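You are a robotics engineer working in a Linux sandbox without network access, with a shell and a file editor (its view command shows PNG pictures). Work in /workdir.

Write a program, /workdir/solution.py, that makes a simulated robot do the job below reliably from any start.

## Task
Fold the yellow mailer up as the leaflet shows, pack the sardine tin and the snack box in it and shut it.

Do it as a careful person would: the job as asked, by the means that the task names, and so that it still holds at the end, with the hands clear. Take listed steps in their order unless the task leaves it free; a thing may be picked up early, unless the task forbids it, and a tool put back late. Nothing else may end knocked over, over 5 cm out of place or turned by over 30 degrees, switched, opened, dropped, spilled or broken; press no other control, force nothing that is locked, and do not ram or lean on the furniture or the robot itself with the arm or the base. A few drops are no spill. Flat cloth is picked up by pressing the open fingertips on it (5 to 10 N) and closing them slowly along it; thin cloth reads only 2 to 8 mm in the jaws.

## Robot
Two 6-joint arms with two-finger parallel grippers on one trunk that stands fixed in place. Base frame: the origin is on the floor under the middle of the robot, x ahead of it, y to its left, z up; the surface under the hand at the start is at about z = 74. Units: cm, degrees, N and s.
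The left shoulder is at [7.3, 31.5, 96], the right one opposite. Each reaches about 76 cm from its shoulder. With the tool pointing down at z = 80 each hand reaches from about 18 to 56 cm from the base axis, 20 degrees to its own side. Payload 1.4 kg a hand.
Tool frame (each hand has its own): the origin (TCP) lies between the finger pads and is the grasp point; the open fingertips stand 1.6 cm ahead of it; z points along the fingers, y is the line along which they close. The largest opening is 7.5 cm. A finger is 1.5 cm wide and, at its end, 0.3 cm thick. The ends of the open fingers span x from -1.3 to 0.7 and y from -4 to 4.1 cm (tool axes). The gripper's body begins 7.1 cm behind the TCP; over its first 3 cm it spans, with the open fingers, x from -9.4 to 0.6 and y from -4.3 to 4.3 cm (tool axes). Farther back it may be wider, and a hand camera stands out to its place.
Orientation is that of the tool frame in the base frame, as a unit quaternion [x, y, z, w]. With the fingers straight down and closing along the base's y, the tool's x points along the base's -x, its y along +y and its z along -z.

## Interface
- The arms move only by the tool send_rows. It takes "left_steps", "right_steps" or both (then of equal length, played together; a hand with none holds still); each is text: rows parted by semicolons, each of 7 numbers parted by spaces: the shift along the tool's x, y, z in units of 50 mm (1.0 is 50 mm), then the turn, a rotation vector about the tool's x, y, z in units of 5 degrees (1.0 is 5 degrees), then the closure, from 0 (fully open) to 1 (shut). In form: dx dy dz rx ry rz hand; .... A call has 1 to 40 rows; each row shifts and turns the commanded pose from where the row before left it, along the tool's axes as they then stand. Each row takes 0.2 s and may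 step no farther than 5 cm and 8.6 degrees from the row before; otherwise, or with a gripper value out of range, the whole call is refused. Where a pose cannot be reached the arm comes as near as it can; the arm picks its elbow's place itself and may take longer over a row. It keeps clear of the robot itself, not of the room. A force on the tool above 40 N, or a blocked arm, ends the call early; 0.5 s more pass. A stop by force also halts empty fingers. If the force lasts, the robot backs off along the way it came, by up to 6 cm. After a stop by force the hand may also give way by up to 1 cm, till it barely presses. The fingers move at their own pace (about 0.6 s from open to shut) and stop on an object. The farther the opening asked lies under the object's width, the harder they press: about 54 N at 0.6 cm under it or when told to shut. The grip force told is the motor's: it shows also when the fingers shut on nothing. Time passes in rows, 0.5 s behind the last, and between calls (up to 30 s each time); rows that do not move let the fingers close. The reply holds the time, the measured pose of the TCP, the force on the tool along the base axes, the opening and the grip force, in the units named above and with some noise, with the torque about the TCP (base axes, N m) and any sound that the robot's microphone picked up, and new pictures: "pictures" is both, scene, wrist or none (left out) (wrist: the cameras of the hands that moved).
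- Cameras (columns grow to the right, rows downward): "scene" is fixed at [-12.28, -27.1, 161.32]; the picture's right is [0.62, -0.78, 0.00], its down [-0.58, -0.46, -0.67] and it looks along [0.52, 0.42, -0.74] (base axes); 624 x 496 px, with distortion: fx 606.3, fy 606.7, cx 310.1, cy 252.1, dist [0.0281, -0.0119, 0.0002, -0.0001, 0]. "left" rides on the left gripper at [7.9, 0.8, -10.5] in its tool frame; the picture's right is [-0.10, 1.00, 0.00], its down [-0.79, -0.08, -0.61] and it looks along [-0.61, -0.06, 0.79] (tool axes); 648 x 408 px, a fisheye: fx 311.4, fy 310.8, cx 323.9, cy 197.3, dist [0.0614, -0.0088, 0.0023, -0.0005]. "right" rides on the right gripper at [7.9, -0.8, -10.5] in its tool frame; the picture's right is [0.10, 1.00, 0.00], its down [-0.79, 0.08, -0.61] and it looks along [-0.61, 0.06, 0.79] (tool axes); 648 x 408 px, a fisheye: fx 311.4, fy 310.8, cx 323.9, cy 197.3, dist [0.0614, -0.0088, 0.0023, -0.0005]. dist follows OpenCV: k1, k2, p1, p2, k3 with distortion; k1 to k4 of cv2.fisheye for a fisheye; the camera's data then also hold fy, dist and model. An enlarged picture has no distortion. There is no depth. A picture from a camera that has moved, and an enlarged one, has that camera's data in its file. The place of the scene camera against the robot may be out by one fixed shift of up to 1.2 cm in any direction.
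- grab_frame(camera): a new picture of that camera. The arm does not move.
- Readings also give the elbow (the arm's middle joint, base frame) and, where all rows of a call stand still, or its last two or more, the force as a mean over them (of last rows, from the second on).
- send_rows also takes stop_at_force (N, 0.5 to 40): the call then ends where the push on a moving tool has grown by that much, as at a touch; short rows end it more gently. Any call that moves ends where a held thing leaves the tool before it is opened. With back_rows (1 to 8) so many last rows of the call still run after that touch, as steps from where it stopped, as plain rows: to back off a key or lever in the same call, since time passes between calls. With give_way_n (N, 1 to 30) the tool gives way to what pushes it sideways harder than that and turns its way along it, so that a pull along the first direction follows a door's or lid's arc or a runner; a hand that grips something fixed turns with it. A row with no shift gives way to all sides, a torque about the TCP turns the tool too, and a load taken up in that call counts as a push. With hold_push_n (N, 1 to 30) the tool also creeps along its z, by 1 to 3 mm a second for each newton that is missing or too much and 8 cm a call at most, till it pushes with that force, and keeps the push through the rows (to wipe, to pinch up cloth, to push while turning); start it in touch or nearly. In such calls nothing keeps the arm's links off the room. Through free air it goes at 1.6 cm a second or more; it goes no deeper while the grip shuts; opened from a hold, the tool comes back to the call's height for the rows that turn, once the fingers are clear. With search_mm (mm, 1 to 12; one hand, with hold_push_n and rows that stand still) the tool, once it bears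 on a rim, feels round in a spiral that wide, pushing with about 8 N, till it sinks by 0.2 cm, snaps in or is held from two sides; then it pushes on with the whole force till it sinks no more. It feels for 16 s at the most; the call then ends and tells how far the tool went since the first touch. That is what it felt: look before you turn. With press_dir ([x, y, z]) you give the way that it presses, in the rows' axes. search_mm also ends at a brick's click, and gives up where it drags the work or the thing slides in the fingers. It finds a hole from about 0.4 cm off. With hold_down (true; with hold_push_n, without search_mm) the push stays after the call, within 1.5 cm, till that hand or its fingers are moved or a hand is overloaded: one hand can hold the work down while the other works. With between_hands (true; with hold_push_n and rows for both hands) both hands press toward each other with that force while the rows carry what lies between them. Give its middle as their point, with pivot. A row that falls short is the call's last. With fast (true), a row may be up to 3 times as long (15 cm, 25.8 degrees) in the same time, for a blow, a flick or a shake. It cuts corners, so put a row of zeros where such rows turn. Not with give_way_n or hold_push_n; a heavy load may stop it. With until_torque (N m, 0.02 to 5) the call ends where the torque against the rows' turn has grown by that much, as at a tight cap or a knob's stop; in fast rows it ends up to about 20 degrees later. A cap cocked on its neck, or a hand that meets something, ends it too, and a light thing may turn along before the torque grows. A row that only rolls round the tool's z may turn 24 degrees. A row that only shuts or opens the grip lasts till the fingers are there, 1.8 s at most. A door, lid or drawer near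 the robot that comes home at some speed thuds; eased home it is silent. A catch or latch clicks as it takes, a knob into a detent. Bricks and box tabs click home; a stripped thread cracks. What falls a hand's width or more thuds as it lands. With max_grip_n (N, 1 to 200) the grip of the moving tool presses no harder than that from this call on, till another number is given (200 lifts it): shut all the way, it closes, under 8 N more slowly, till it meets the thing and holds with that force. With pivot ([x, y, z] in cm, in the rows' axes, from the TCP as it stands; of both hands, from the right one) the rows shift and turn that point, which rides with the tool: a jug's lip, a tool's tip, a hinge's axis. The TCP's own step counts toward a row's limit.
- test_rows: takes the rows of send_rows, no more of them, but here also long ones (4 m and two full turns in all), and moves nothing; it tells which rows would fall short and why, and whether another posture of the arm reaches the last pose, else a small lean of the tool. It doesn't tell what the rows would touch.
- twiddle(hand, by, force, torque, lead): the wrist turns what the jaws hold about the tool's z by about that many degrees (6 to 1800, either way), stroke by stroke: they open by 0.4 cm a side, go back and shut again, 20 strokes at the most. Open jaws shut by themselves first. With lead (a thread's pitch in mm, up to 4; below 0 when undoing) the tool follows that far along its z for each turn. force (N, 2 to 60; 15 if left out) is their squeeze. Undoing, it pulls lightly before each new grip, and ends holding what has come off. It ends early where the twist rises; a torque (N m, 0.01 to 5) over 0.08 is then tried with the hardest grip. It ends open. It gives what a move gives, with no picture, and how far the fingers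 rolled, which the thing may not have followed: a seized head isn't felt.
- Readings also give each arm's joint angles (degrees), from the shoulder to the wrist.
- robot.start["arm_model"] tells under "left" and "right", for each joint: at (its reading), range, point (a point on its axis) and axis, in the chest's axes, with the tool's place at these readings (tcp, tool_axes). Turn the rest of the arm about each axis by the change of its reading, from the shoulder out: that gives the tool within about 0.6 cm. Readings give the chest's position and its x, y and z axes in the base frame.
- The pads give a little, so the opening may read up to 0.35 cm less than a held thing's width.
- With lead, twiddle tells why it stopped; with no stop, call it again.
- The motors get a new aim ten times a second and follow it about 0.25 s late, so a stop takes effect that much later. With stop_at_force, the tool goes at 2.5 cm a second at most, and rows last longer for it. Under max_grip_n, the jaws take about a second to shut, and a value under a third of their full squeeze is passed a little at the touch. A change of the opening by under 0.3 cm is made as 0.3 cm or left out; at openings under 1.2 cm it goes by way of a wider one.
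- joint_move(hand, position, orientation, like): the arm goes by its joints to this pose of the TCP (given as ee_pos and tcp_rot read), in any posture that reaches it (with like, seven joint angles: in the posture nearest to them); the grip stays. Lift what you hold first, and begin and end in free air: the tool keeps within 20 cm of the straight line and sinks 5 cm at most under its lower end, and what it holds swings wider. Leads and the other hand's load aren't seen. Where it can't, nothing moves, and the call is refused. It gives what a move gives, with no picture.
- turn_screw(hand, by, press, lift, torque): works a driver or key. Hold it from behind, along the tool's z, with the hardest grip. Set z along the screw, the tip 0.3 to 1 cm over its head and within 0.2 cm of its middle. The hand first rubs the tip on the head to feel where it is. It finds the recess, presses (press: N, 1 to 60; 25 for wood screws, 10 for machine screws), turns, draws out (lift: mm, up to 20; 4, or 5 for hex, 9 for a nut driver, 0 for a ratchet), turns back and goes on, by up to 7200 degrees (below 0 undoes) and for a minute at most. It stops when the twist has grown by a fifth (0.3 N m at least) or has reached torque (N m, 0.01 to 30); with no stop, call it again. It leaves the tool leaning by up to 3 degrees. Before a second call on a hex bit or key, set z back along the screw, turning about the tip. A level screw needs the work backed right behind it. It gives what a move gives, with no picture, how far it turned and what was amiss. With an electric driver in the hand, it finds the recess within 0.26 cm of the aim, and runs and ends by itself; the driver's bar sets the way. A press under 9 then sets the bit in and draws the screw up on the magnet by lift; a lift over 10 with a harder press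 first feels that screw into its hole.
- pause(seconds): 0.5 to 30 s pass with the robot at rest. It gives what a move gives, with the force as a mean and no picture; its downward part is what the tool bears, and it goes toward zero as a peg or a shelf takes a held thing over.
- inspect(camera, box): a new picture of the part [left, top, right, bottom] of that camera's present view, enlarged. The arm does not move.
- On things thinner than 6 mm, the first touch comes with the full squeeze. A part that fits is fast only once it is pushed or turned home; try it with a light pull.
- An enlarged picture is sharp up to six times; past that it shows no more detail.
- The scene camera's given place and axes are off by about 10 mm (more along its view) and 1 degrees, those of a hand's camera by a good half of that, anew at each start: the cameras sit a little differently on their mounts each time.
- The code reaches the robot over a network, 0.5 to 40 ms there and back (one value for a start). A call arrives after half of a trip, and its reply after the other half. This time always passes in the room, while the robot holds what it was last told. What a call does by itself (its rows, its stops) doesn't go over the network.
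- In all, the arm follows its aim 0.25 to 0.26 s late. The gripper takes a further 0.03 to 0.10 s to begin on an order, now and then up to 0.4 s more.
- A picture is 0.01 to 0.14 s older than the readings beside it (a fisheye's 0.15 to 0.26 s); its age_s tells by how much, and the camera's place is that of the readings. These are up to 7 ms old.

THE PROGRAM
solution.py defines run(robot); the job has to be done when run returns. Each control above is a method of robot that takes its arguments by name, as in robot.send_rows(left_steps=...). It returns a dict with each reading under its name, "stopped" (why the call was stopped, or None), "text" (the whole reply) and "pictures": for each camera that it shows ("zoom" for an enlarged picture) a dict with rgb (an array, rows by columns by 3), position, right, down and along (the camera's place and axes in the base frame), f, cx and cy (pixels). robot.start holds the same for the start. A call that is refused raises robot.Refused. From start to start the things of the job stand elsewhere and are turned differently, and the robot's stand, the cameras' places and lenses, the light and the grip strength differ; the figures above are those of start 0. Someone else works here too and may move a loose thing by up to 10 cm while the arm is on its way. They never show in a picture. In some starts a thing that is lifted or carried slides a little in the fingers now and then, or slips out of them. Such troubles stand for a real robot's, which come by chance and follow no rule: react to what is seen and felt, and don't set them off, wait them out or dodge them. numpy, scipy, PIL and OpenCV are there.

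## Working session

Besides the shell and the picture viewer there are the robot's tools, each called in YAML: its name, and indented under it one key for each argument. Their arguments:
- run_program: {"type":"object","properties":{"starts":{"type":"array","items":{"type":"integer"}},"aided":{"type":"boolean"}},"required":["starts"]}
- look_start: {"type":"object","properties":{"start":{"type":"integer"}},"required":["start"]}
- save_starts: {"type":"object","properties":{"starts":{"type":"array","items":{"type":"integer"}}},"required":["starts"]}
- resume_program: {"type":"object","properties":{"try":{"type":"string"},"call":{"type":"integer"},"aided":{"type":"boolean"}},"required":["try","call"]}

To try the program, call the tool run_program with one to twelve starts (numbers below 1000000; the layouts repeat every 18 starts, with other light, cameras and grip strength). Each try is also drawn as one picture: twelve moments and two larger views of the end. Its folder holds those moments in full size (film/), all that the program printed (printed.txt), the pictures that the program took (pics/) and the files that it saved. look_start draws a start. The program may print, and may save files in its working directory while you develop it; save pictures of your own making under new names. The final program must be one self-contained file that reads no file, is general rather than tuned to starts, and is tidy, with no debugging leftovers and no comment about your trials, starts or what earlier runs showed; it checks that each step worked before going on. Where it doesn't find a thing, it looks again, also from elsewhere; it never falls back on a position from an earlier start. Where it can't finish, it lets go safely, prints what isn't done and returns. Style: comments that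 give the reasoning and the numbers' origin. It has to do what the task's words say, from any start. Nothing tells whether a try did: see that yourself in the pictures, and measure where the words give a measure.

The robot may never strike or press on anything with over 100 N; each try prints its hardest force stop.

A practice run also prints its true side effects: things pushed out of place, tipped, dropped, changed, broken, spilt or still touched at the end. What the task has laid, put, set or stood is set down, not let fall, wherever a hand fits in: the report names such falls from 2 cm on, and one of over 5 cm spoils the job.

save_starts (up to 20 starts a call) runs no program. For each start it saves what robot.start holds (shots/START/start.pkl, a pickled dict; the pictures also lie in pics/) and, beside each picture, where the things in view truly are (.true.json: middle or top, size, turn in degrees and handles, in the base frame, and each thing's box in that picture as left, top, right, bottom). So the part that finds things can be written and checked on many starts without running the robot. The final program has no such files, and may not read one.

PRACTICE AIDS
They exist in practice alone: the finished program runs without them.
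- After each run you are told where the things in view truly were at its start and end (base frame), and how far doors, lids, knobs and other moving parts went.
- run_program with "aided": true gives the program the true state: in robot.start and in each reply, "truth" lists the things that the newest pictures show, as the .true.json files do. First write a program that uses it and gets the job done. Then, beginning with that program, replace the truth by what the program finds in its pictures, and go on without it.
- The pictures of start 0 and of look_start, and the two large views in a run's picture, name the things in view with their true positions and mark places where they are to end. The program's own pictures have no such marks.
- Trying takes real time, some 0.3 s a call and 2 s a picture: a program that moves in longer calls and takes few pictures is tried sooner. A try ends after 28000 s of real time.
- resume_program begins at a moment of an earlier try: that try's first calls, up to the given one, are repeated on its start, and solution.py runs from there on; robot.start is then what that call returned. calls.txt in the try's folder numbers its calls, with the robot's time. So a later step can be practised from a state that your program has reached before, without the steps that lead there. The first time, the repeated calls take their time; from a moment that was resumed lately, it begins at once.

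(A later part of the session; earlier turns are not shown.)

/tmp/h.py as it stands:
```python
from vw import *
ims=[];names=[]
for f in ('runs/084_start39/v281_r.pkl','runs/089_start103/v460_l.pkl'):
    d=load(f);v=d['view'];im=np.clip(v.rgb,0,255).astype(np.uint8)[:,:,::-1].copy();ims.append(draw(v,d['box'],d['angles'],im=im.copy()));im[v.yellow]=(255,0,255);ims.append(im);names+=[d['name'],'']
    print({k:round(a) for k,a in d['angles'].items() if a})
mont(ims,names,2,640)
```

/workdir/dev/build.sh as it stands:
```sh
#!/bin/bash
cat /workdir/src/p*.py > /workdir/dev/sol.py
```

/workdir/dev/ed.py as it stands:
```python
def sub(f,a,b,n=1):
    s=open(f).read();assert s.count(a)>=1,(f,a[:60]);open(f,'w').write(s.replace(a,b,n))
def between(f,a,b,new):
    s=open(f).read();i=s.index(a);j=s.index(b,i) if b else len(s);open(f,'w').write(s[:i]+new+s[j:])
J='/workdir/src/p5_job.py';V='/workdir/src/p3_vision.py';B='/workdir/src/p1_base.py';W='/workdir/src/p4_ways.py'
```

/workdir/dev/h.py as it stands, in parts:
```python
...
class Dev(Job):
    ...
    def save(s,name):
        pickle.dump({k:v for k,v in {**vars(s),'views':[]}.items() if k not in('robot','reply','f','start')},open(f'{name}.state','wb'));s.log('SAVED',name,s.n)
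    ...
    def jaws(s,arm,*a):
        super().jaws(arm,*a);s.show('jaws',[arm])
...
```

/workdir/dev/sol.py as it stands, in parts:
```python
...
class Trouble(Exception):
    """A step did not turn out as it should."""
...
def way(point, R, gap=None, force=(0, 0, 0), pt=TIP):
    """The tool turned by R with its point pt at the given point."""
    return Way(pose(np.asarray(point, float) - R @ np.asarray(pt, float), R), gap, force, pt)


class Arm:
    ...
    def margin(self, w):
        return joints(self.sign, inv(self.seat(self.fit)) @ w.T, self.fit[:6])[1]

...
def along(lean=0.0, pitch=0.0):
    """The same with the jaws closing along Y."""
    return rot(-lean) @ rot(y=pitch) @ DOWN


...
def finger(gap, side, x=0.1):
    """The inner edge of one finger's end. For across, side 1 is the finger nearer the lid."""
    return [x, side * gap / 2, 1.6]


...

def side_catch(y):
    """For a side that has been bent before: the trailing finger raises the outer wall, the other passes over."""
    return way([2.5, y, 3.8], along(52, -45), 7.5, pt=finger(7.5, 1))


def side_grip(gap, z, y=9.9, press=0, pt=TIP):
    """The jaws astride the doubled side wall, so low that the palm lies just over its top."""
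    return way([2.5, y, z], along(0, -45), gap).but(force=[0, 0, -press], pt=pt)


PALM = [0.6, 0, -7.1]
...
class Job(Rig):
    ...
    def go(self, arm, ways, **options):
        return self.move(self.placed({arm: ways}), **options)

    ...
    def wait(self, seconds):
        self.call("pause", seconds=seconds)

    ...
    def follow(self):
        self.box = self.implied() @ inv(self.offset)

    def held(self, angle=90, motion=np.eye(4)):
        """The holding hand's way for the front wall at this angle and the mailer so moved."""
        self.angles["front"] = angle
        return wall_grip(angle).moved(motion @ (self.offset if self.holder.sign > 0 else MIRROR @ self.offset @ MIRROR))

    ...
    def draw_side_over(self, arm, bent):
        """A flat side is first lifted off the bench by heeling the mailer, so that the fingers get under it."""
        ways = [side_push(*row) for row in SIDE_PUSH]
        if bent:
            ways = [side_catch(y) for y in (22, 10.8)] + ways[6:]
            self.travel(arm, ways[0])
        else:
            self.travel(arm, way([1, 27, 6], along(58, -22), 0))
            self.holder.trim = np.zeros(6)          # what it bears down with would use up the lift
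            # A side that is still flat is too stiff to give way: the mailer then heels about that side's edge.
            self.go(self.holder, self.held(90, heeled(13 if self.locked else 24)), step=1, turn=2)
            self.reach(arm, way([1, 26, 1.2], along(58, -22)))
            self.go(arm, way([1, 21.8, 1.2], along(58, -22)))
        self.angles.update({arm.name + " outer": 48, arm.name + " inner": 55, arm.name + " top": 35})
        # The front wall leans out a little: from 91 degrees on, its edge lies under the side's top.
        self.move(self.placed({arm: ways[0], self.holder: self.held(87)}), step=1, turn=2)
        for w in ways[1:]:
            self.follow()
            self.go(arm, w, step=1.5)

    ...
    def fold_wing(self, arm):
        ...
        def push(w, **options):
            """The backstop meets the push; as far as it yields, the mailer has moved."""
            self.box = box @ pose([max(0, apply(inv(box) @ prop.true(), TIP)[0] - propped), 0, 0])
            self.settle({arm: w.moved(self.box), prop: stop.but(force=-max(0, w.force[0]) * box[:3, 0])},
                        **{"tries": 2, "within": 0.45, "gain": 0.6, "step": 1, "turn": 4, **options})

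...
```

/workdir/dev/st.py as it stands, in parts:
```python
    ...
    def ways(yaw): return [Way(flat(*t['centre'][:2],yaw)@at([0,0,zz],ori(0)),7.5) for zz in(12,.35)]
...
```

```bash
cd /workdir && cat runs/108_start121/log.txt
```

```text
0 200 3 1.8 t 583.6 40.4 0.86 [0.3, -1.5, 8.6] 70.2 109.8 83.2 False None
1.4 200 3 0 t 584.8 0.0 1.33 [1.9, 0.8, 9.7] 69.6 109.2 83.2 False None
0 200 4 0 t 586.3 54.8 0.86 [0.4, 0.5, 9.8] 68.8 111.3 83.2 False None
0 3 1 0 t 587.6 6.9 0.94 [1.8, 2.6, 11.0] 69.3 110.8 83.2 False None
0 3 1 0 t 588.4 6.1 0.94 [2.8, 1.0, 9.6] 69.3 110.7 83.2 False None
0 3 2 -0.4 t 589.3 6.7 0.94 [1.9, 1.2, 11.6] 69.5 110.5 83.2 False None
0 3 2 -0.4 t 590.2 6.5 0.94 [2.0, 0.8, 15.8] 70.3 109.7 83.2 False None
0 3 2 -0.4 t 591.2 7.2 0.94 [0.8, 1.5, 19.7] 71.7 108.4 83.3 False None
0 3 2 -0.4 t 592.6 6.1 0.94 [-2.8, 0.4, 21.8] 80.0 100.3 83.6 False None
0 3 2 -0.4 t 593.6 5.8 0.94 [-4.1, -1.3, 24.8] 81.4 98.9 86.6 True None
0 3 2 -0.4 t 595.4 4.9 0.97 [-4.1, -0.5, 28.1] 90.9 89.5 87.7 False None
0 3 2 -0.4 t 596.3 5.4 0.97 [-5.6, -1.3, 30.1] 91.0 89.4 87.7 False None
1.4 200 3 0 t 597.5 0.4 1.36 [-5.8, -1.3, 29.1] 90.9 88.4 87.8 False None
0 200 1 0 t 598.4 54.9 0.9 [-6.1, -3.4, 28.1] 91.6 88.9 87.8 False None
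0 3 1 0 t 599.2 6.7 0.94 [-5.8, -2.7, 28.5] 91.6 88.9 87.8 False None
0 3 1 0 t 599.9 6.2 0.94 [-4.8, -1.3, 28.0] 91.6 88.9 87.8 False None
1.4 200 3 0 t 601.1 0.3 1.44 [-6.6, -0.4, 28.8] 91.6 87.7 87.8 False None
0 200 3 0 t 602.4 55.5 0.86 [-7.2, -2.6, 28.3] 92.5 88.0 87.8 False None
0 3 1 0 t 603.7 7.1 0.94 [-6.4, -2.1, 28.7] 92.5 88.0 87.8 False None
0 3 1 0 t 604.4 7.0 0.94 [-6.8, -2.0, 27.6] 92.5 88.0 87.8 False None
1.4 200 3 0 t 605.8 0.9 1.44 [-6.2, -1.1, 28.3] 92.3 87.1 87.9 False None
0 200 1 0 t 606.7 54.8 0.86 [-4.7, -2.4, 28.3] 93.0 87.5 87.9 False None
0 3 1 0 t 608.0 6.6 0.94 [-5.7, -2.2, 28.9] 93.0 87.5 87.9 False None
0 3 1 0 t 608.7 7.5 0.94 [-4.8, -1.2, 28.3] 93.0 87.5 87.9 False None
1.4 200 3 0 t 610.1 0.4 1.44 [-5.7, -1.5, 28.8] 92.8 86.6 87.9 False None
0 200 3 0 t 611.4 55.0 0.9 [-6.9, -4.5, 27.1] 93.4 87.1 87.9 False None
0 3 1 0 t 612.7 6.7 0.94 [-5.3, -1.4, 29.5] 93.4 87.0 87.9 False None
0 3 1 0 t 613.4 6.7 0.94 [-5.5, -1.7, 28.6] 93.4 87.0 87.9 False None
1.4 200 3 0 t 615.0 0.3 1.44 [-5.2, -1.6, 27.3] 93.2 86.1 87.9 False None
0 200 1 0 t 615.9 55.1 0.9 [-5.8, -2.4, 27.8] 93.8 86.7 87.9 False None
0 3 1 0 t 617.1 6.6 0.94 [-6.3, -3.1, 27.8] 93.8 86.6 87.9 False None
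0 3 1 0 t 617.9 7.0 0.94 [-6.3, -3.1, 27.4] 93.8 86.6 87.9 False None
1.4 200 3 0 t 619.2 1.1 1.44 [-5.8, -0.8, 28.4] 93.6 85.7 87.9 False None
0 200 3 0 t 620.6 55.2 0.9 [-6.4, -3.2, 28.8] 94.0 86.5 87.9 False None
0 3 1 0 t 621.9 6.1 0.94 [-6.2, -2.4, 27.4] 94.0 86.4 87.9 False None
0 3 1 0 t 622.6 6.9 0.94 [-6.1, -3.6, 27.7] 94.0 86.4 87.9 False None
```

```bash
cd /workdir && cat > /tmp/e.py <<'EOF'
from ed import *
between(J,'    def lock_side(self, arm):','    def fold_wing(','''    def lock_side(self, arm):
        """The jaws fold the wall double and guide its tabs to their slots; the palm presses them in."""
        for front, hardest in ((87, 21), (89, 24), (85, 24), (88, 26)):
            self.follow()
            self.go(self.holder, self.held(front))
            self.go(arm, side_grip(0, 1.2), still=2, max_grip_n=200)
            if not 0.65 < arm.opening < 1.05:
                raise Trouble(f"the {arm.name} wall doesn't fold double")
            self.ease_grip(arm)
            # Once the tabs are in their slots the jaws open, and the push seats them.
            for gap, force in ((0, 10), (0, 17), (0, hardest), (1.4, 19)):
                self.go(arm, side_grip(gap, 0.8, press=force, pt=PALM), step=0.3, still=2)
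            self.go(arm, side_grip(1.4, 1.6), step=0.5)
            if self.clicks:
                return
        raise Trouble(f"the {arm.name} tabs don't click")

    def ease_grip(self, arm):
        """To the least that the jaws can do, as the pads' friction would take up the push. They don't ease from every hold."""
        for _ in range(3):
            self.jaws(arm, 0)
            self.jaws(arm, 0, 3)
            if self.reply[arm.name + "_grasp_force"] < 12:
                return
            self.jaws(arm, 1.4)

''')
EOF
PYTHONPATH=dev python3 /tmp/e.py; cat > dev/exp.py <<'EOF'
from h import *
class X(Dev):
    first=True
    def state(s):
        a='right' if s.right not in s.locked else 'left'
        return super().state()+f" g{s.reply[a+'_grasp_force']:.0f}"
    def lock_side(s,arm):
        if s.first:
            s.first=False
            s.follow();s.go(s.holder,s.held(87))
            s.go(arm, side_grip(0, 1.2), still=2, max_grip_n=200);s.wait(25)
            s.go(arm, side_grip(1.4, 1.6), step=0.5)
            raise Trouble('on purpose')
        super().lock_side(arm)
    def roll_side(s,arm):
        if not s.first:
            if getattr(s,'second',0): raise SystemError
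            s.save('again');s.second=1
        super().roll_side(arm)
def run(robot):
    X(robot,load=(104,8)).run(8,8)
EOF
dev/build.sh
```

```text
(no output)
```

resume_program:
  try: "104_start121"
  call: 346
  aided: true

```text
start 121: the program ran to its end; ended at 651 s after 55 calls; force stops 0; side effects: mailer front is still touched; picture: runs/109_start121/film.png
truly, at the start (base frame, cm): yellow mailer middle [43.0, 4.7, 74.1], turned -115.0 degrees; sardine tin middle [59.8, 37.2, 75.0], turned -148.0 degrees; yellow mailer inside top [43.4, 4.5, 74.3], turned -115.0 degrees; snack box middle [44.6, -26.7, 75.0], turned 133.0 degrees; yellow mailer right inner wall middle [34.5, -13.9, 74.1], turned to 0.0 degrees (shut 90.0, open 0.0); yellow mailer right wall top middle [35.9, -10.8, 74.1], turned to 0.0 degrees (shut 90.0, open 0.0); yellow mailer right outer wall middle [37.4, -7.6, 74.1], turned to 0.0 degrees (shut 90.0, open 0.0); yellow mailer right front ear middle [29.4, -3.1, 74.1], turned to -0.0 degrees (shut 90.0, open 0.0); yellow mailer right back ear middle [46.0, -10.8, 74.1], turned to 0.0 degrees (shut 90.0, open 0.0); yellow mailer front wall middle [34.6, 8.5, 74.1], turned to 0.0 degrees (shut 90.0, open 0.0); yellow mailer right lid wing middle [55.1, -13.6, 74.1], turned to 0.0 degrees (shut 90.0, open 0.0); yellow mailer back wall middle [51.5, 0.8, 74.1], turned to -0.0 degrees (shut 90.0, open 0.0); yellow mailer lid middle [59.8, -3.1, 74.1], turned to -0.0 degrees (shut 90.0, open 0.0); yellow mailer left front ear middle [40.0, 20.1, 74.1], turned to -0.0 degrees (shut 90.0, open 0.0); yellow mailer left outer wall middle [48.7, 16.9, 74.1], turned to 0.0 degrees (shut 90.0, open 0.0); saltine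 stack middle [60.2, 48.2, 78.3], turned -83.0 degrees
truly, at the end (base frame, cm): yellow mailer middle [41.1, 3.2, 74.2], turned -84.0 degrees; sardine tin middle [39.0, 47.5, 75.0], turned -179.0 degrees; yellow mailer inside top [41.5, 3.3, 74.3], turned -84.0 degrees; snack box middle [36.2, 58.5, 75.0], turned -178.0 degrees; yellow mailer front wall middle [34.7, 2.5, 77.3], turned to 86.0 degrees (shut 90.0, open 0.0); yellow mailer left front ear middle [33.4, 15.2, 77.2], turned to 0.2 degrees (shut 90.0, open 0.0); yellow mailer left outer wall middle [39.6, 16.6, 74.2], turned to 0.4 degrees (shut 90.0, open 0.0); yellow mailer left wall top middle [39.2, 20.1, 74.2], turned to 1.2 degrees (shut 90.0, open 0.0); yellow mailer back wall middle [47.6, 4.0, 77.3], turned to 81.4 degrees (shut 90.0, open 0.0); yellow mailer left back ear middle [46.3, 16.6, 77.1], turned to -1.1 degrees (shut 90.0, open 0.0); yellow mailer right front ear middle [38.6, -7.2, 77.4], turned to 87.0 degrees (shut 90.0, open 0.0); yellow mailer left inner wall middle [38.8, 23.5, 74.4], turned to 0.9 degrees (shut 90.0, open 0.0); yellow mailer lid middle [49.0, 4.1, 86.3], turned to -0.2 degrees (shut 90.0, open 0.0); yellow mailer left lid wing middle [47.8, 15.6, 86.4], turned to -0.1 degrees (shut 90.0, open 0.0); yellow mailer right inner wall middle [42.3, -8.1, 80.9], turned to 65.9 degrees (shut 90.0, open 0.0); yellow mailer right back ear middle [46.0, -6.5, 77.5], turned to 85.9 degrees (shut 90.0, open 0.0)
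truly, parts that move: yellow mailer right inner wall turns from 90 (shut) to 0 (open) degrees: 0 at the start, 0 to 111.1 on the way, 65.9 at the end; yellow mailer right wall top turns from 90 (shut) to 0 (open) degrees: 0 at the start, 0 to 79.2 on the way, 40.3 at the end; yellow mailer right outer wall turns from 90 (shut) to 0 (open) degrees: 0 at the start, 0 to 90.4 on the way, 51.4 at the end; yellow mailer right front ear turns from 90 (shut) to 0 (open) degrees: -0 at the start, -0 to 90.1 on the way, 87 at the end; yellow mailer right back ear turns from 90 (shut) to 0 (open) degrees: 0 at the start, 0 to 110.7 on the way, 85.9 at the end; yellow mailer front wall turns from 90 (shut) to 0 (open) degrees: 0 at the start, 0 to 89.6 on the way, 86 at the end; yellow mailer right lid wing turns from 90 (shut) to 0 (open) degrees: 0 at the start, 0 to 5.8 on the way, 4.2 at the end; yellow mailer back wall turns from 90 (shut) to 0 (open) degrees: -0 at the start, -0 to 92.2 on the way, 81.4 at the end
Trying to lock the right wall: on purpose.
Trying to lock the right wall: the right wall doesn't fold double.
```

```bash
cd /workdir && W=200 dev/lg 109 121 367 | head -50
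```

```text
#367 roll_side:1295 t576 R(2.2,-9.1,1.4)e(-0.3,0.2,0.2)F(-2,-2,6) o3.28 | BW83 FW86 rI79 rW6 rP79 dM(0.2,-0.2,-1) g2
#368 lock_side:10 t577 L(-6.0,3.8,2.8) o0.23 | BW83 FW87 rI79 rW6 rP79 dM(0.2,-0.2,-0) g1
#369 lock_side:11 t578 R(3.0,-10.1,1.8)e(0.5,-0.2,0.6) o0.86 | BW83 FW86 rI111 rW6 rP69 dM(0.7,-0.0,1) g56
#371 lock_side:12 t605 R(3.2,-10.0,1.9)e(0.7,-0.1,0.3) o1.21 | BW83 FW86 rI108 rW6 rP69 dM(0.8,-0.1,1) g2
TROUBLE lock the right wall | on purpose ['roll_side:19', 'roll_side:1296']
#372 jaws t606 R(3.2,-10.0,1.9)e(0.7,-0.1,0.3) o3.2 | BW83 FW86 rI98 rW6 rP67 dM(0.8,-0.1,1) g0
#373 withdraw:1700 t608 R(-5.4,-9.8,14.1)F(3,4,-2) o3.2 | BW82 FW86 rBE86 rFE87 rI66 rW6 rO52 rP44 dM(0.4,-0.5,-0)t1 g0
SAVED again 374
#375 carry:1142 t611 L(-5.5,3.7,3.1)e(0.4,-0.1,0.1) o0.23 | BW82 FW88 rBE86 rFE87 rI66 dM(0.5,-0.5,-0)t1 g0
#376 carry:1144 t612 L(-5.4,3.7,3.1)e(0.4,-0.2,0.1) o0.23 | BW82 FW88 rBE86 rFE87 rI66 dM(0.6,-0.3,-0)t1 g0
#377 carry:1145 t613 L(-5.4,3.6,2.9)e(0.5,-0.2,0.3) o0.23 | BW82 FW89 rBE86 rFE87 rI66 dM(0.6,-0.3,-0) g0
#378 carry:1145 t614 L(-5.4,3.6,2.8)e(0.5,-0.2,0.3)F(-1,2,5) o0.23 | BW82 FW89 rBE86 rFE87 rI66 dM(0.7,-0.4,-0) g0
#379 carry:1145 t614 L(-5.3,3.7,2.9)e(0.6,-0.1,0.3)F(-2,4,8) o0.23 | BW82 FW89 rBE86 rFE87 rI66 dM(0.7,-0.4,-0) g0
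#380 locate:1047 t616 R(-5.7,-15.4,20.2) o7.49 | BW82 FW89 rFE87 rI66 rW6 rP44 dM(0.1,-0.3,-1) g0
  MEASURE err(-0.20,0.30,0.6) prior(-0.1,0.3,1) back 84>81.2/81.9 right outer 48>47.8/51.5 right inner 55>54.9/65.9 right top 35>32.6/43.9 161 0.83 
#383 straighten_back_wall:1271 t621 R(9.7,-19.1,7.0) o0.0 | BW82 FW89 rBE86 rFE87 rI66 rW6 rO51 rP44 dM(0.2,-0.3,0) g41
#384 straighten_back_wall:1272 t623 R(9.3,-8.5,3.4) o0.0 | BW82 FW89 rBE86 rFE87 rI66 rW6 rO51 rP44 dM(0.2,-0.3,0) g41
#385 straighten_back_wall:1273 t625 R(6.5,-8.5,3.3)F(6,-1,-1) o0.0 | BW92 FW90 rFE87 rI66 rW4 rO51 rP44 dM(-0.2,-0.5,-2) g40
#387 straighten_back_wall:1275 t632 R(9.6,-18.1,3.7)F(-8,3,2) o0.0 | BW83 FW89 rBE86 rFE87 rI66 rW4 rO51 rP44 dM(-0.1,-0.5,-2) g41
#388 draw_side_over:1310 t634 R(2.7,-21.8,3.8) o7.49 | BW83 FW89 rBE86 rFE87 rI66 rW4 rO51 rP44 dM(0.2,-0.3,0) g0
#389 draw_side_over:1320 t635 R(2.7,-21.8,3.8) o7.49 L(-5.9,3.7,2.8)F(-0,2,8) o0.23 | BW83 FW88 rBE86 rFE87 rI66 rW4 rO51 rP44 dM(0.3,-0.3,0) g0
#390 draw_side_over:1323 t637 R(2.9,-11.5,3.6)e(0.4,-0.7,-0.2) o7.49 | BW82 FW87 rI66 rW4 rO80 rP44 dM(0.3,-0.2,0) g0
#391 draw_side_over:1323 t639 R(0.9,-6.3,4.5)e(-1.6,-1.2,-2.4) o7.18 | BW82 FW87 rBE86 rFE87 rI66 rW4 rO53 rP44 dM(0.3,-0.2,0) g0
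#392 draw_side_over:1323 t640 R(1.0,-6.6,2.8)e(-1.5,-1.4,-2.1)F(-3,-4,3) o6.51 | BW82 FW87 rBE86 rFE87 rI66 rW4 rO56 rP44 dM(0.3,-0.2,0) g0
#393 draw_side_over:1323 t641 R(1.0,-7.8,1.8)e(-1.5,-1.7,-1.3) o5.97 | BW82 FW88 rBE93 rFE87 rI95 rW4 rO59 rP20 dM(0.3,-0.1,0) g51
#394 draw_side_over:1323 t642 R(1.1,-8.2,1.4)e(-1.4,-1.1,-0.5)F(-4,-4,13) o5.97 | BW84 FW87 rBE104 rFE87 rI96 rW4 rO65 rP20 dM(0.3,-0.0,1) g51
#395 roll_side:1295 t642 R(1.5,-10.1,1.3)e(-1.0,-0.8,0.1)F(-6,-4,13) o5.93 | BW85 FW87 rBE110 rFE87 rI96 rW4 rO68 rP20 dM(0.6,0.0,2) g51
#396 roll_side:1295 t643 R(2.0,-10.0,1.3)e(-0.5,-0.7,0.1)F(-8,-5,16) o5.93 | BW85 FW86 rBE111 rFE87 rI96 rW4 rO69 rP19 dM(0.9,0.1,2) g51
#397 lock_side:1329 t644 L(-6.0,3.7,2.8)F(-3,4,6) o0.23 | BW85 FW88 rBE110 rFE87 rI96 rW4 rO68 rP19 dM(0.2,-0.1,1) g51
#398 lock_side:1330 t645 R(2.6,-10.0,1.6)e(0.1,-0.1,0.4)F(-7,-5,14) o5.93 | BW85 FW87 rBE108 rFE87 rI96 rW4 rO67 rP20 dM(1.5,0.3,2)t2 g51
TROUBLE lock the right wall | the right wall doesn't fold double ['roll_side:19', 'roll_side:1296']
#399 jaws t646 R(3.3,-9.4,1.6)e(0.8,0.5,0.4)F(-5,-3,8) o7.49 | BW82 FW86 rBE98 rFE87 rI76 rW4 rO62 rP39 dM(1.5,0.2,2) g0
#400 withdraw:1700 t649 R(-5.5,-9.6,13.8) o7.49 | BW82 FW86 rBE86 rFE87 rI66 rW4 rO51 rP40 dM(1.2,0.0,1) g0
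Traceback (most recent call last):
  File "/workdir/dev/exp.py", line 21, in run
    X(robot,load=(104,8)).run(8,8)
  File "/workdir/dev/h.py", line 24, in run
    if not s.attempt(name,f,*a): s.log('GAVE UP',name);break
  File "/workdir/dev/h.py", line 35, in attempt
    return super().attempt(name,g,*a)
  File "/workdir/dev/sol.py", line 1708, in attempt
    step(*arguments)
  File "/workdir/dev/h.py", line 32, in g
  File "/workdir/dev/exp.py", line 17, in roll_side
    if getattr(s,'second',0): raise SystemError
SystemError
```

```bash
cd /workdir && cat > /tmp/e.py <<'EOF'
from ed import *
between(W,'def side_catch(','def side_grip(','''def side_catch(y, z, lean, gap, inward, down):
    """The trailing fingertip on the outer wall."""
    return way([2.5, y, z], along(lean, -45), gap, [0, -inward, -down], finger(gap, 1))


# A side that has been bent before is raised by the trailing finger, while the other passes over it and then closes in.
SIDE_CATCH = [(22, 3.8, 52, 7.5, 0, 0), (10.5, 3.8, 52, 7.5, 1.5, 0), (10.5, 3.2, 30, 6, 1.5, 0), (10.5, 2.4, 13, 4.5, 0.5, 1.5),
              (10.5, 1.8, 5, 3.5, 0, 3)]


''')
sub(J,'ways = [side_catch(y) for y in (22, 10.8)] + ways[6:]','ways = [side_catch(*row) for row in SIDE_CATCH]')
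EOF
PYTHONPATH=dev python3 /tmp/e.py; cat > dev/exp.py <<'EOF'
from h import *
class X(Dev):
    def state(s):
        a='right' if s.right not in s.locked else 'left'
        return super().state()+f" g{s.reply[a+'_grasp_force']:.0f}"
    def attempt(s,n,f,*a): f(*a);return True
def run(robot):
    X(robot,load=(109,'again')).run(8,8)
EOF
sed -i "s/if isinstance(s.locked,bool).*//" dev/h.py; dev/build.sh
```

```text
(no output)
```

resume_program:
  try: "109_start121"
  call: 374
  aided: true

```text
start 121: the program ran to its end; ended at 660 s after 36 calls; force stops 0; side effects: mailer front is still touched; picture: runs/110_start121/film.png
truly, at the start (base frame, cm): yellow mailer middle [43.0, 4.7, 74.1], turned -115.0 degrees; sardine tin middle [59.8, 37.2, 75.0], turned -148.0 degrees; yellow mailer inside top [43.4, 4.5, 74.3], turned -115.0 degrees; snack box middle [44.6, -26.7, 75.0], turned 133.0 degrees; yellow mailer right inner wall middle [34.5, -13.9, 74.1], turned to 0.0 degrees (shut 90.0, open 0.0); yellow mailer right wall top middle [35.9, -10.8, 74.1], turned to 0.0 degrees (shut 90.0, open 0.0); yellow mailer right outer wall middle [37.4, -7.6, 74.1], turned to 0.0 degrees (shut 90.0, open 0.0); yellow mailer right front ear middle [29.4, -3.1, 74.1], turned to -0.0 degrees (shut 90.0, open 0.0); yellow mailer right back ear middle [46.0, -10.8, 74.1], turned to 0.0 degrees (shut 90.0, open 0.0); yellow mailer front wall middle [34.6, 8.5, 74.1], turned to 0.0 degrees (shut 90.0, open 0.0); yellow mailer right lid wing middle [55.1, -13.6, 74.1], turned to 0.0 degrees (shut 90.0, open 0.0); yellow mailer back wall middle [51.5, 0.8, 74.1], turned to -0.0 degrees (shut 90.0, open 0.0); yellow mailer lid middle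 [59.8, -3.1, 74.1], turned to -0.0 degrees (shut 90.0, open 0.0); yellow mailer left front ear middle [40.0, 20.1, 74.1], turned to -0.0 degrees (shut 90.0, open 0.0); yellow mailer left outer wall middle [48.7, 16.9, 74.1], turned to 0.0 degrees (shut 90.0, open 0.0); saltine stack middle [60.2, 48.2, 78.3], turned -83.0 degrees
truly, at the end (base frame, cm): yellow mailer middle [39.7, 2.7, 74.2], turned -86.0 degrees; sardine tin middle [39.0, 47.5, 75.0], turned -179.0 degrees; yellow mailer inside top [40.1, 2.7, 74.3], turned -86.0 degrees; snack box middle [36.2, 58.5, 75.0], turned -178.0 degrees; yellow mailer front wall middle [33.6, 2.2, 77.3], turned to 90.4 degrees (shut 90.0, open 0.0); yellow mailer left front ear middle [32.7, 14.9, 77.2], turned to 0.2 degrees (shut 90.0, open 0.0); yellow mailer left outer wall middle [38.7, 16.1, 74.2], turned to 0.5 degrees (shut 90.0, open 0.0); yellow mailer back wall middle [46.0, 3.2, 77.3], turned to 87.9 degrees (shut 90.0, open 0.0); yellow mailer left wall top middle [38.4, 19.6, 74.2], turned to 1.2 degrees (shut 90.0, open 0.0); yellow mailer left back ear middle [45.0, 15.9, 77.2], turned to -1.1 degrees (shut 90.0, open 0.0); yellow mailer right front ear middle [37.1, -7.6, 77.1], turned to 89.5 degrees (shut 90.0, open 0.0); yellow mailer right inner wall middle [40.5, -6.9, 77.3], turned to 88.9 degrees (shut 90.0, open 0.0); yellow mailer lid middle [46.3, 3.2, 86.4], turned to -0.1 degrees (shut 90.0, open 0.0); yellow mailer right wall top middle [40.5, -7.3, 80.5], turned to 90.4 degrees (shut 90.0, open 0.0); yellow mailer left lid wing middle [45.4, 14.7, 86.5], turned to -0.1 degrees (shut 90.0, open 0.0); yellow mailer right outer wall middle [40.5, -7.6, 77.3], turned to 89.6 degrees (shut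 90.0, open 0.0)
truly, parts that move: yellow mailer right inner wall turns from 90 (shut) to 0 (open) degrees: 0 at the start, 0 to 111.1 on the way, 88.9 at the end; yellow mailer right wall top turns from 90 (shut) to 0 (open) degrees: 0 at the start, 0 to 90.6 on the way, 90.4 at the end; yellow mailer right outer wall turns from 90 (shut) to 0 (open) degrees: 0 at the start, 0 to 90.4 on the way, 89.6 at the end; yellow mailer right front ear turns from 90 (shut) to 0 (open) degrees: -0 at the start, -0 to 90.1 on the way, 89.5 at the end; yellow mailer right back ear turns from 90 (shut) to 0 (open) degrees: 0 at the start, 0 to 92.6 on the way, 89.5 at the end; yellow mailer front wall turns from 90 (shut) to 0 (open) degrees: 0 at the start, 0 to 90.4 on the way, 90.4 at the end; yellow mailer right lid wing turns from 90 (shut) to 0 (open) degrees: 0 at the start, 0 to 5.8 on the way, 4.5 at the end; yellow mailer back wall turns from 90 (shut) to 0 (open) degrees: -0 at the start, -0 to 92.2 on the way, 87.9 at the end
```

```bash
cd /workdir && W=200 dev/lg 110 121 388 | head -50
```

```text
#388 draw_side_over:1315 t634 R(2.5,-21.8,3.6) o7.49 | BW83 FW89 rBE86 rFE87 rI66 rW4 rO52 rP44 dM(0.3,-0.2,0) g0
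#389 draw_side_over:1325 t635 R(2.4,-21.8,3.6) o7.49 L(-5.8,3.8,2.8)F(-4,1,8) o0.23 | BW83 FW88 rBE86 rFE87 rI66 rW4 rO51 rP44 dM(0.3,-0.2,0) g0
#390 draw_side_over:1328 t637 R(2.9,-10.9,4.0)e(0.4,-0.4,0.2) o7.49 | BW82 FW88 rI66 rW4 rP44 dM(0.3,-0.1,0) g1
#391 draw_side_over:1328 t639 R(3.1,-10.7,3.7)e(0.6,-0.2,0.5)F(-2,-5,3) o6.01 | BW82 FW88 rI66 rW4 rP44 dM(0.3,-0.1,1) g1
#392 draw_side_over:1328 t640 R(2.8,-10.7,2.5)e(0.3,-0.2,0.1) o4.49 | BW82 FW88 rI83 rW4 rO87 rP56 dM(0.3,-0.1,1) g0
#393 draw_side_over:1328 t641 R(2.2,-10.5,1.6) o3.55 | BW82 FW88 rW4 rP64 dM(0.3,-0.1,0) g0
#394 roll_side:1300 t642 R(2.2,-9.3,1.6)e(-0.3,0.0,0.4)F(-5,-4,10) o3.28 | BW82 FW88 rW4 rP68 dM(0.3,-0.1,0) g2
#395 roll_side:1300 t643 R(2.3,-9.3,1.5)e(-0.2,-0.0,0.3)F(-5,-2,12) o3.28 | BW82 FW88 rW4 rP69 dM(0.3,-0.1,0) g2
#396 lock_side:1334 t644 L(-5.9,3.8,2.8)F(-1,3,7) o0.23 | BW82 FW88 rW4 rP70 dM(0.3,-0.1,0) g1
#397 lock_side:1335 t645 R(2.5,-10.3,1.6)e(0.0,-0.4,0.4)F(-4,-1,11) o0.86 | BW83 FW87 rI111 rW4 rP69 dM(0.6,-0.0,1)t1 g56
#398 jaws t646 R(2.6,-10.3,1.6)e(0.1,-0.4,0.4)F(-2,-2,10) o0.86 | BW83 FW88 rI111 rW4 rP69 dM(0.6,-0.0,1)t1 g55
#399 jaws t647 R(2.6,-10.3,1.6)e(0.1,-0.4,0.4)F(-2,-1,9) o0.9 | BW83 FW88 rI111 rW4 rP69 dM(0.6,-0.0,1)t1 g8
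#400 lock_side:1341 t648 R(-3.8,-10.0,7.1)e(0.2,-0.1,0.5)F(-6,-2,23) o0.97 | BW84 FW87 rI102 rW4 rP78 dM(0.5,-0.0,1) g5
#401 lock_side:1341 t649 R(-3.8,-9.9,7.0)e(0.2,0.0,0.4)F(-6,-2,27) o0.97 | BW87 FW87 rI96 rW4 rP84 dM(0.5,-0.0,1) g5 heard: click, click
#402 lock_side:1341 t650 R(-3.9,-9.9,6.6)F(-5,-0,29) o0.97 | BW88 FW87 rW4 dM(0.5,-0.0,1) g6
#403 lock_side:1341 t652 R(-3.8,-9.7,6.8)F(-7,-1,27) o1.36 | BW88 FW87 rW4 dM(0.5,-0.0,1) g0
#404 lock_side:1342 t653 R(2.9,-10.1,1.6)e(0.4,-0.2,-0.0)F(-1,-1,6) o1.36 | BW88 FW88 rW4 dM(0.5,-0.0,1) g1
#405 jaws t654 R(3.0,-10.0,1.6)e(0.5,-0.1,0.0) o2.96 | BW88 FW88 rW4 dM(0.5,-0.0,1) g55
#406 roll_side:1305 t655 R(0.3,-9.9,8.3)e(0.3,-0.0,-0.7) o2.96 | BW88 FW88 rW4 dM(0.5,-0.0,1) g55
#407 roll_side:1306 t656 L(-5.5,3.8,2.8)e(0.2,0.0,0.3) o0.23 | BW88 FW90 rW4 dM(0.5,-0.1,1) g55
#408 roll_side:1306 t656 L(-5.6,3.7,2.8)F(-2,1,6) o0.23 | BW88 FW90 rW4 dM(0.5,-0.2,0) g54
#409 roll_side:1306 t657 L(-5.7,3.6,2.8)F(-0,2,9) o0.23 | BW88 FW90 rW4 dM(0.5,-0.2,0) g55
#410 roll_side:1308 t660 R(-2.1,-26.8,14.0) o2.96 | BW88 FW90 dM(0.4,-0.1,0) g55
SAVED 9 410
DONE
```

```bash
cd /workdir && cat > dev/exp.py <<'EOF'
from h import *
def run(robot):
    Dev(robot).run()
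EOF
dev/build.sh
```

```text
(no output)
```

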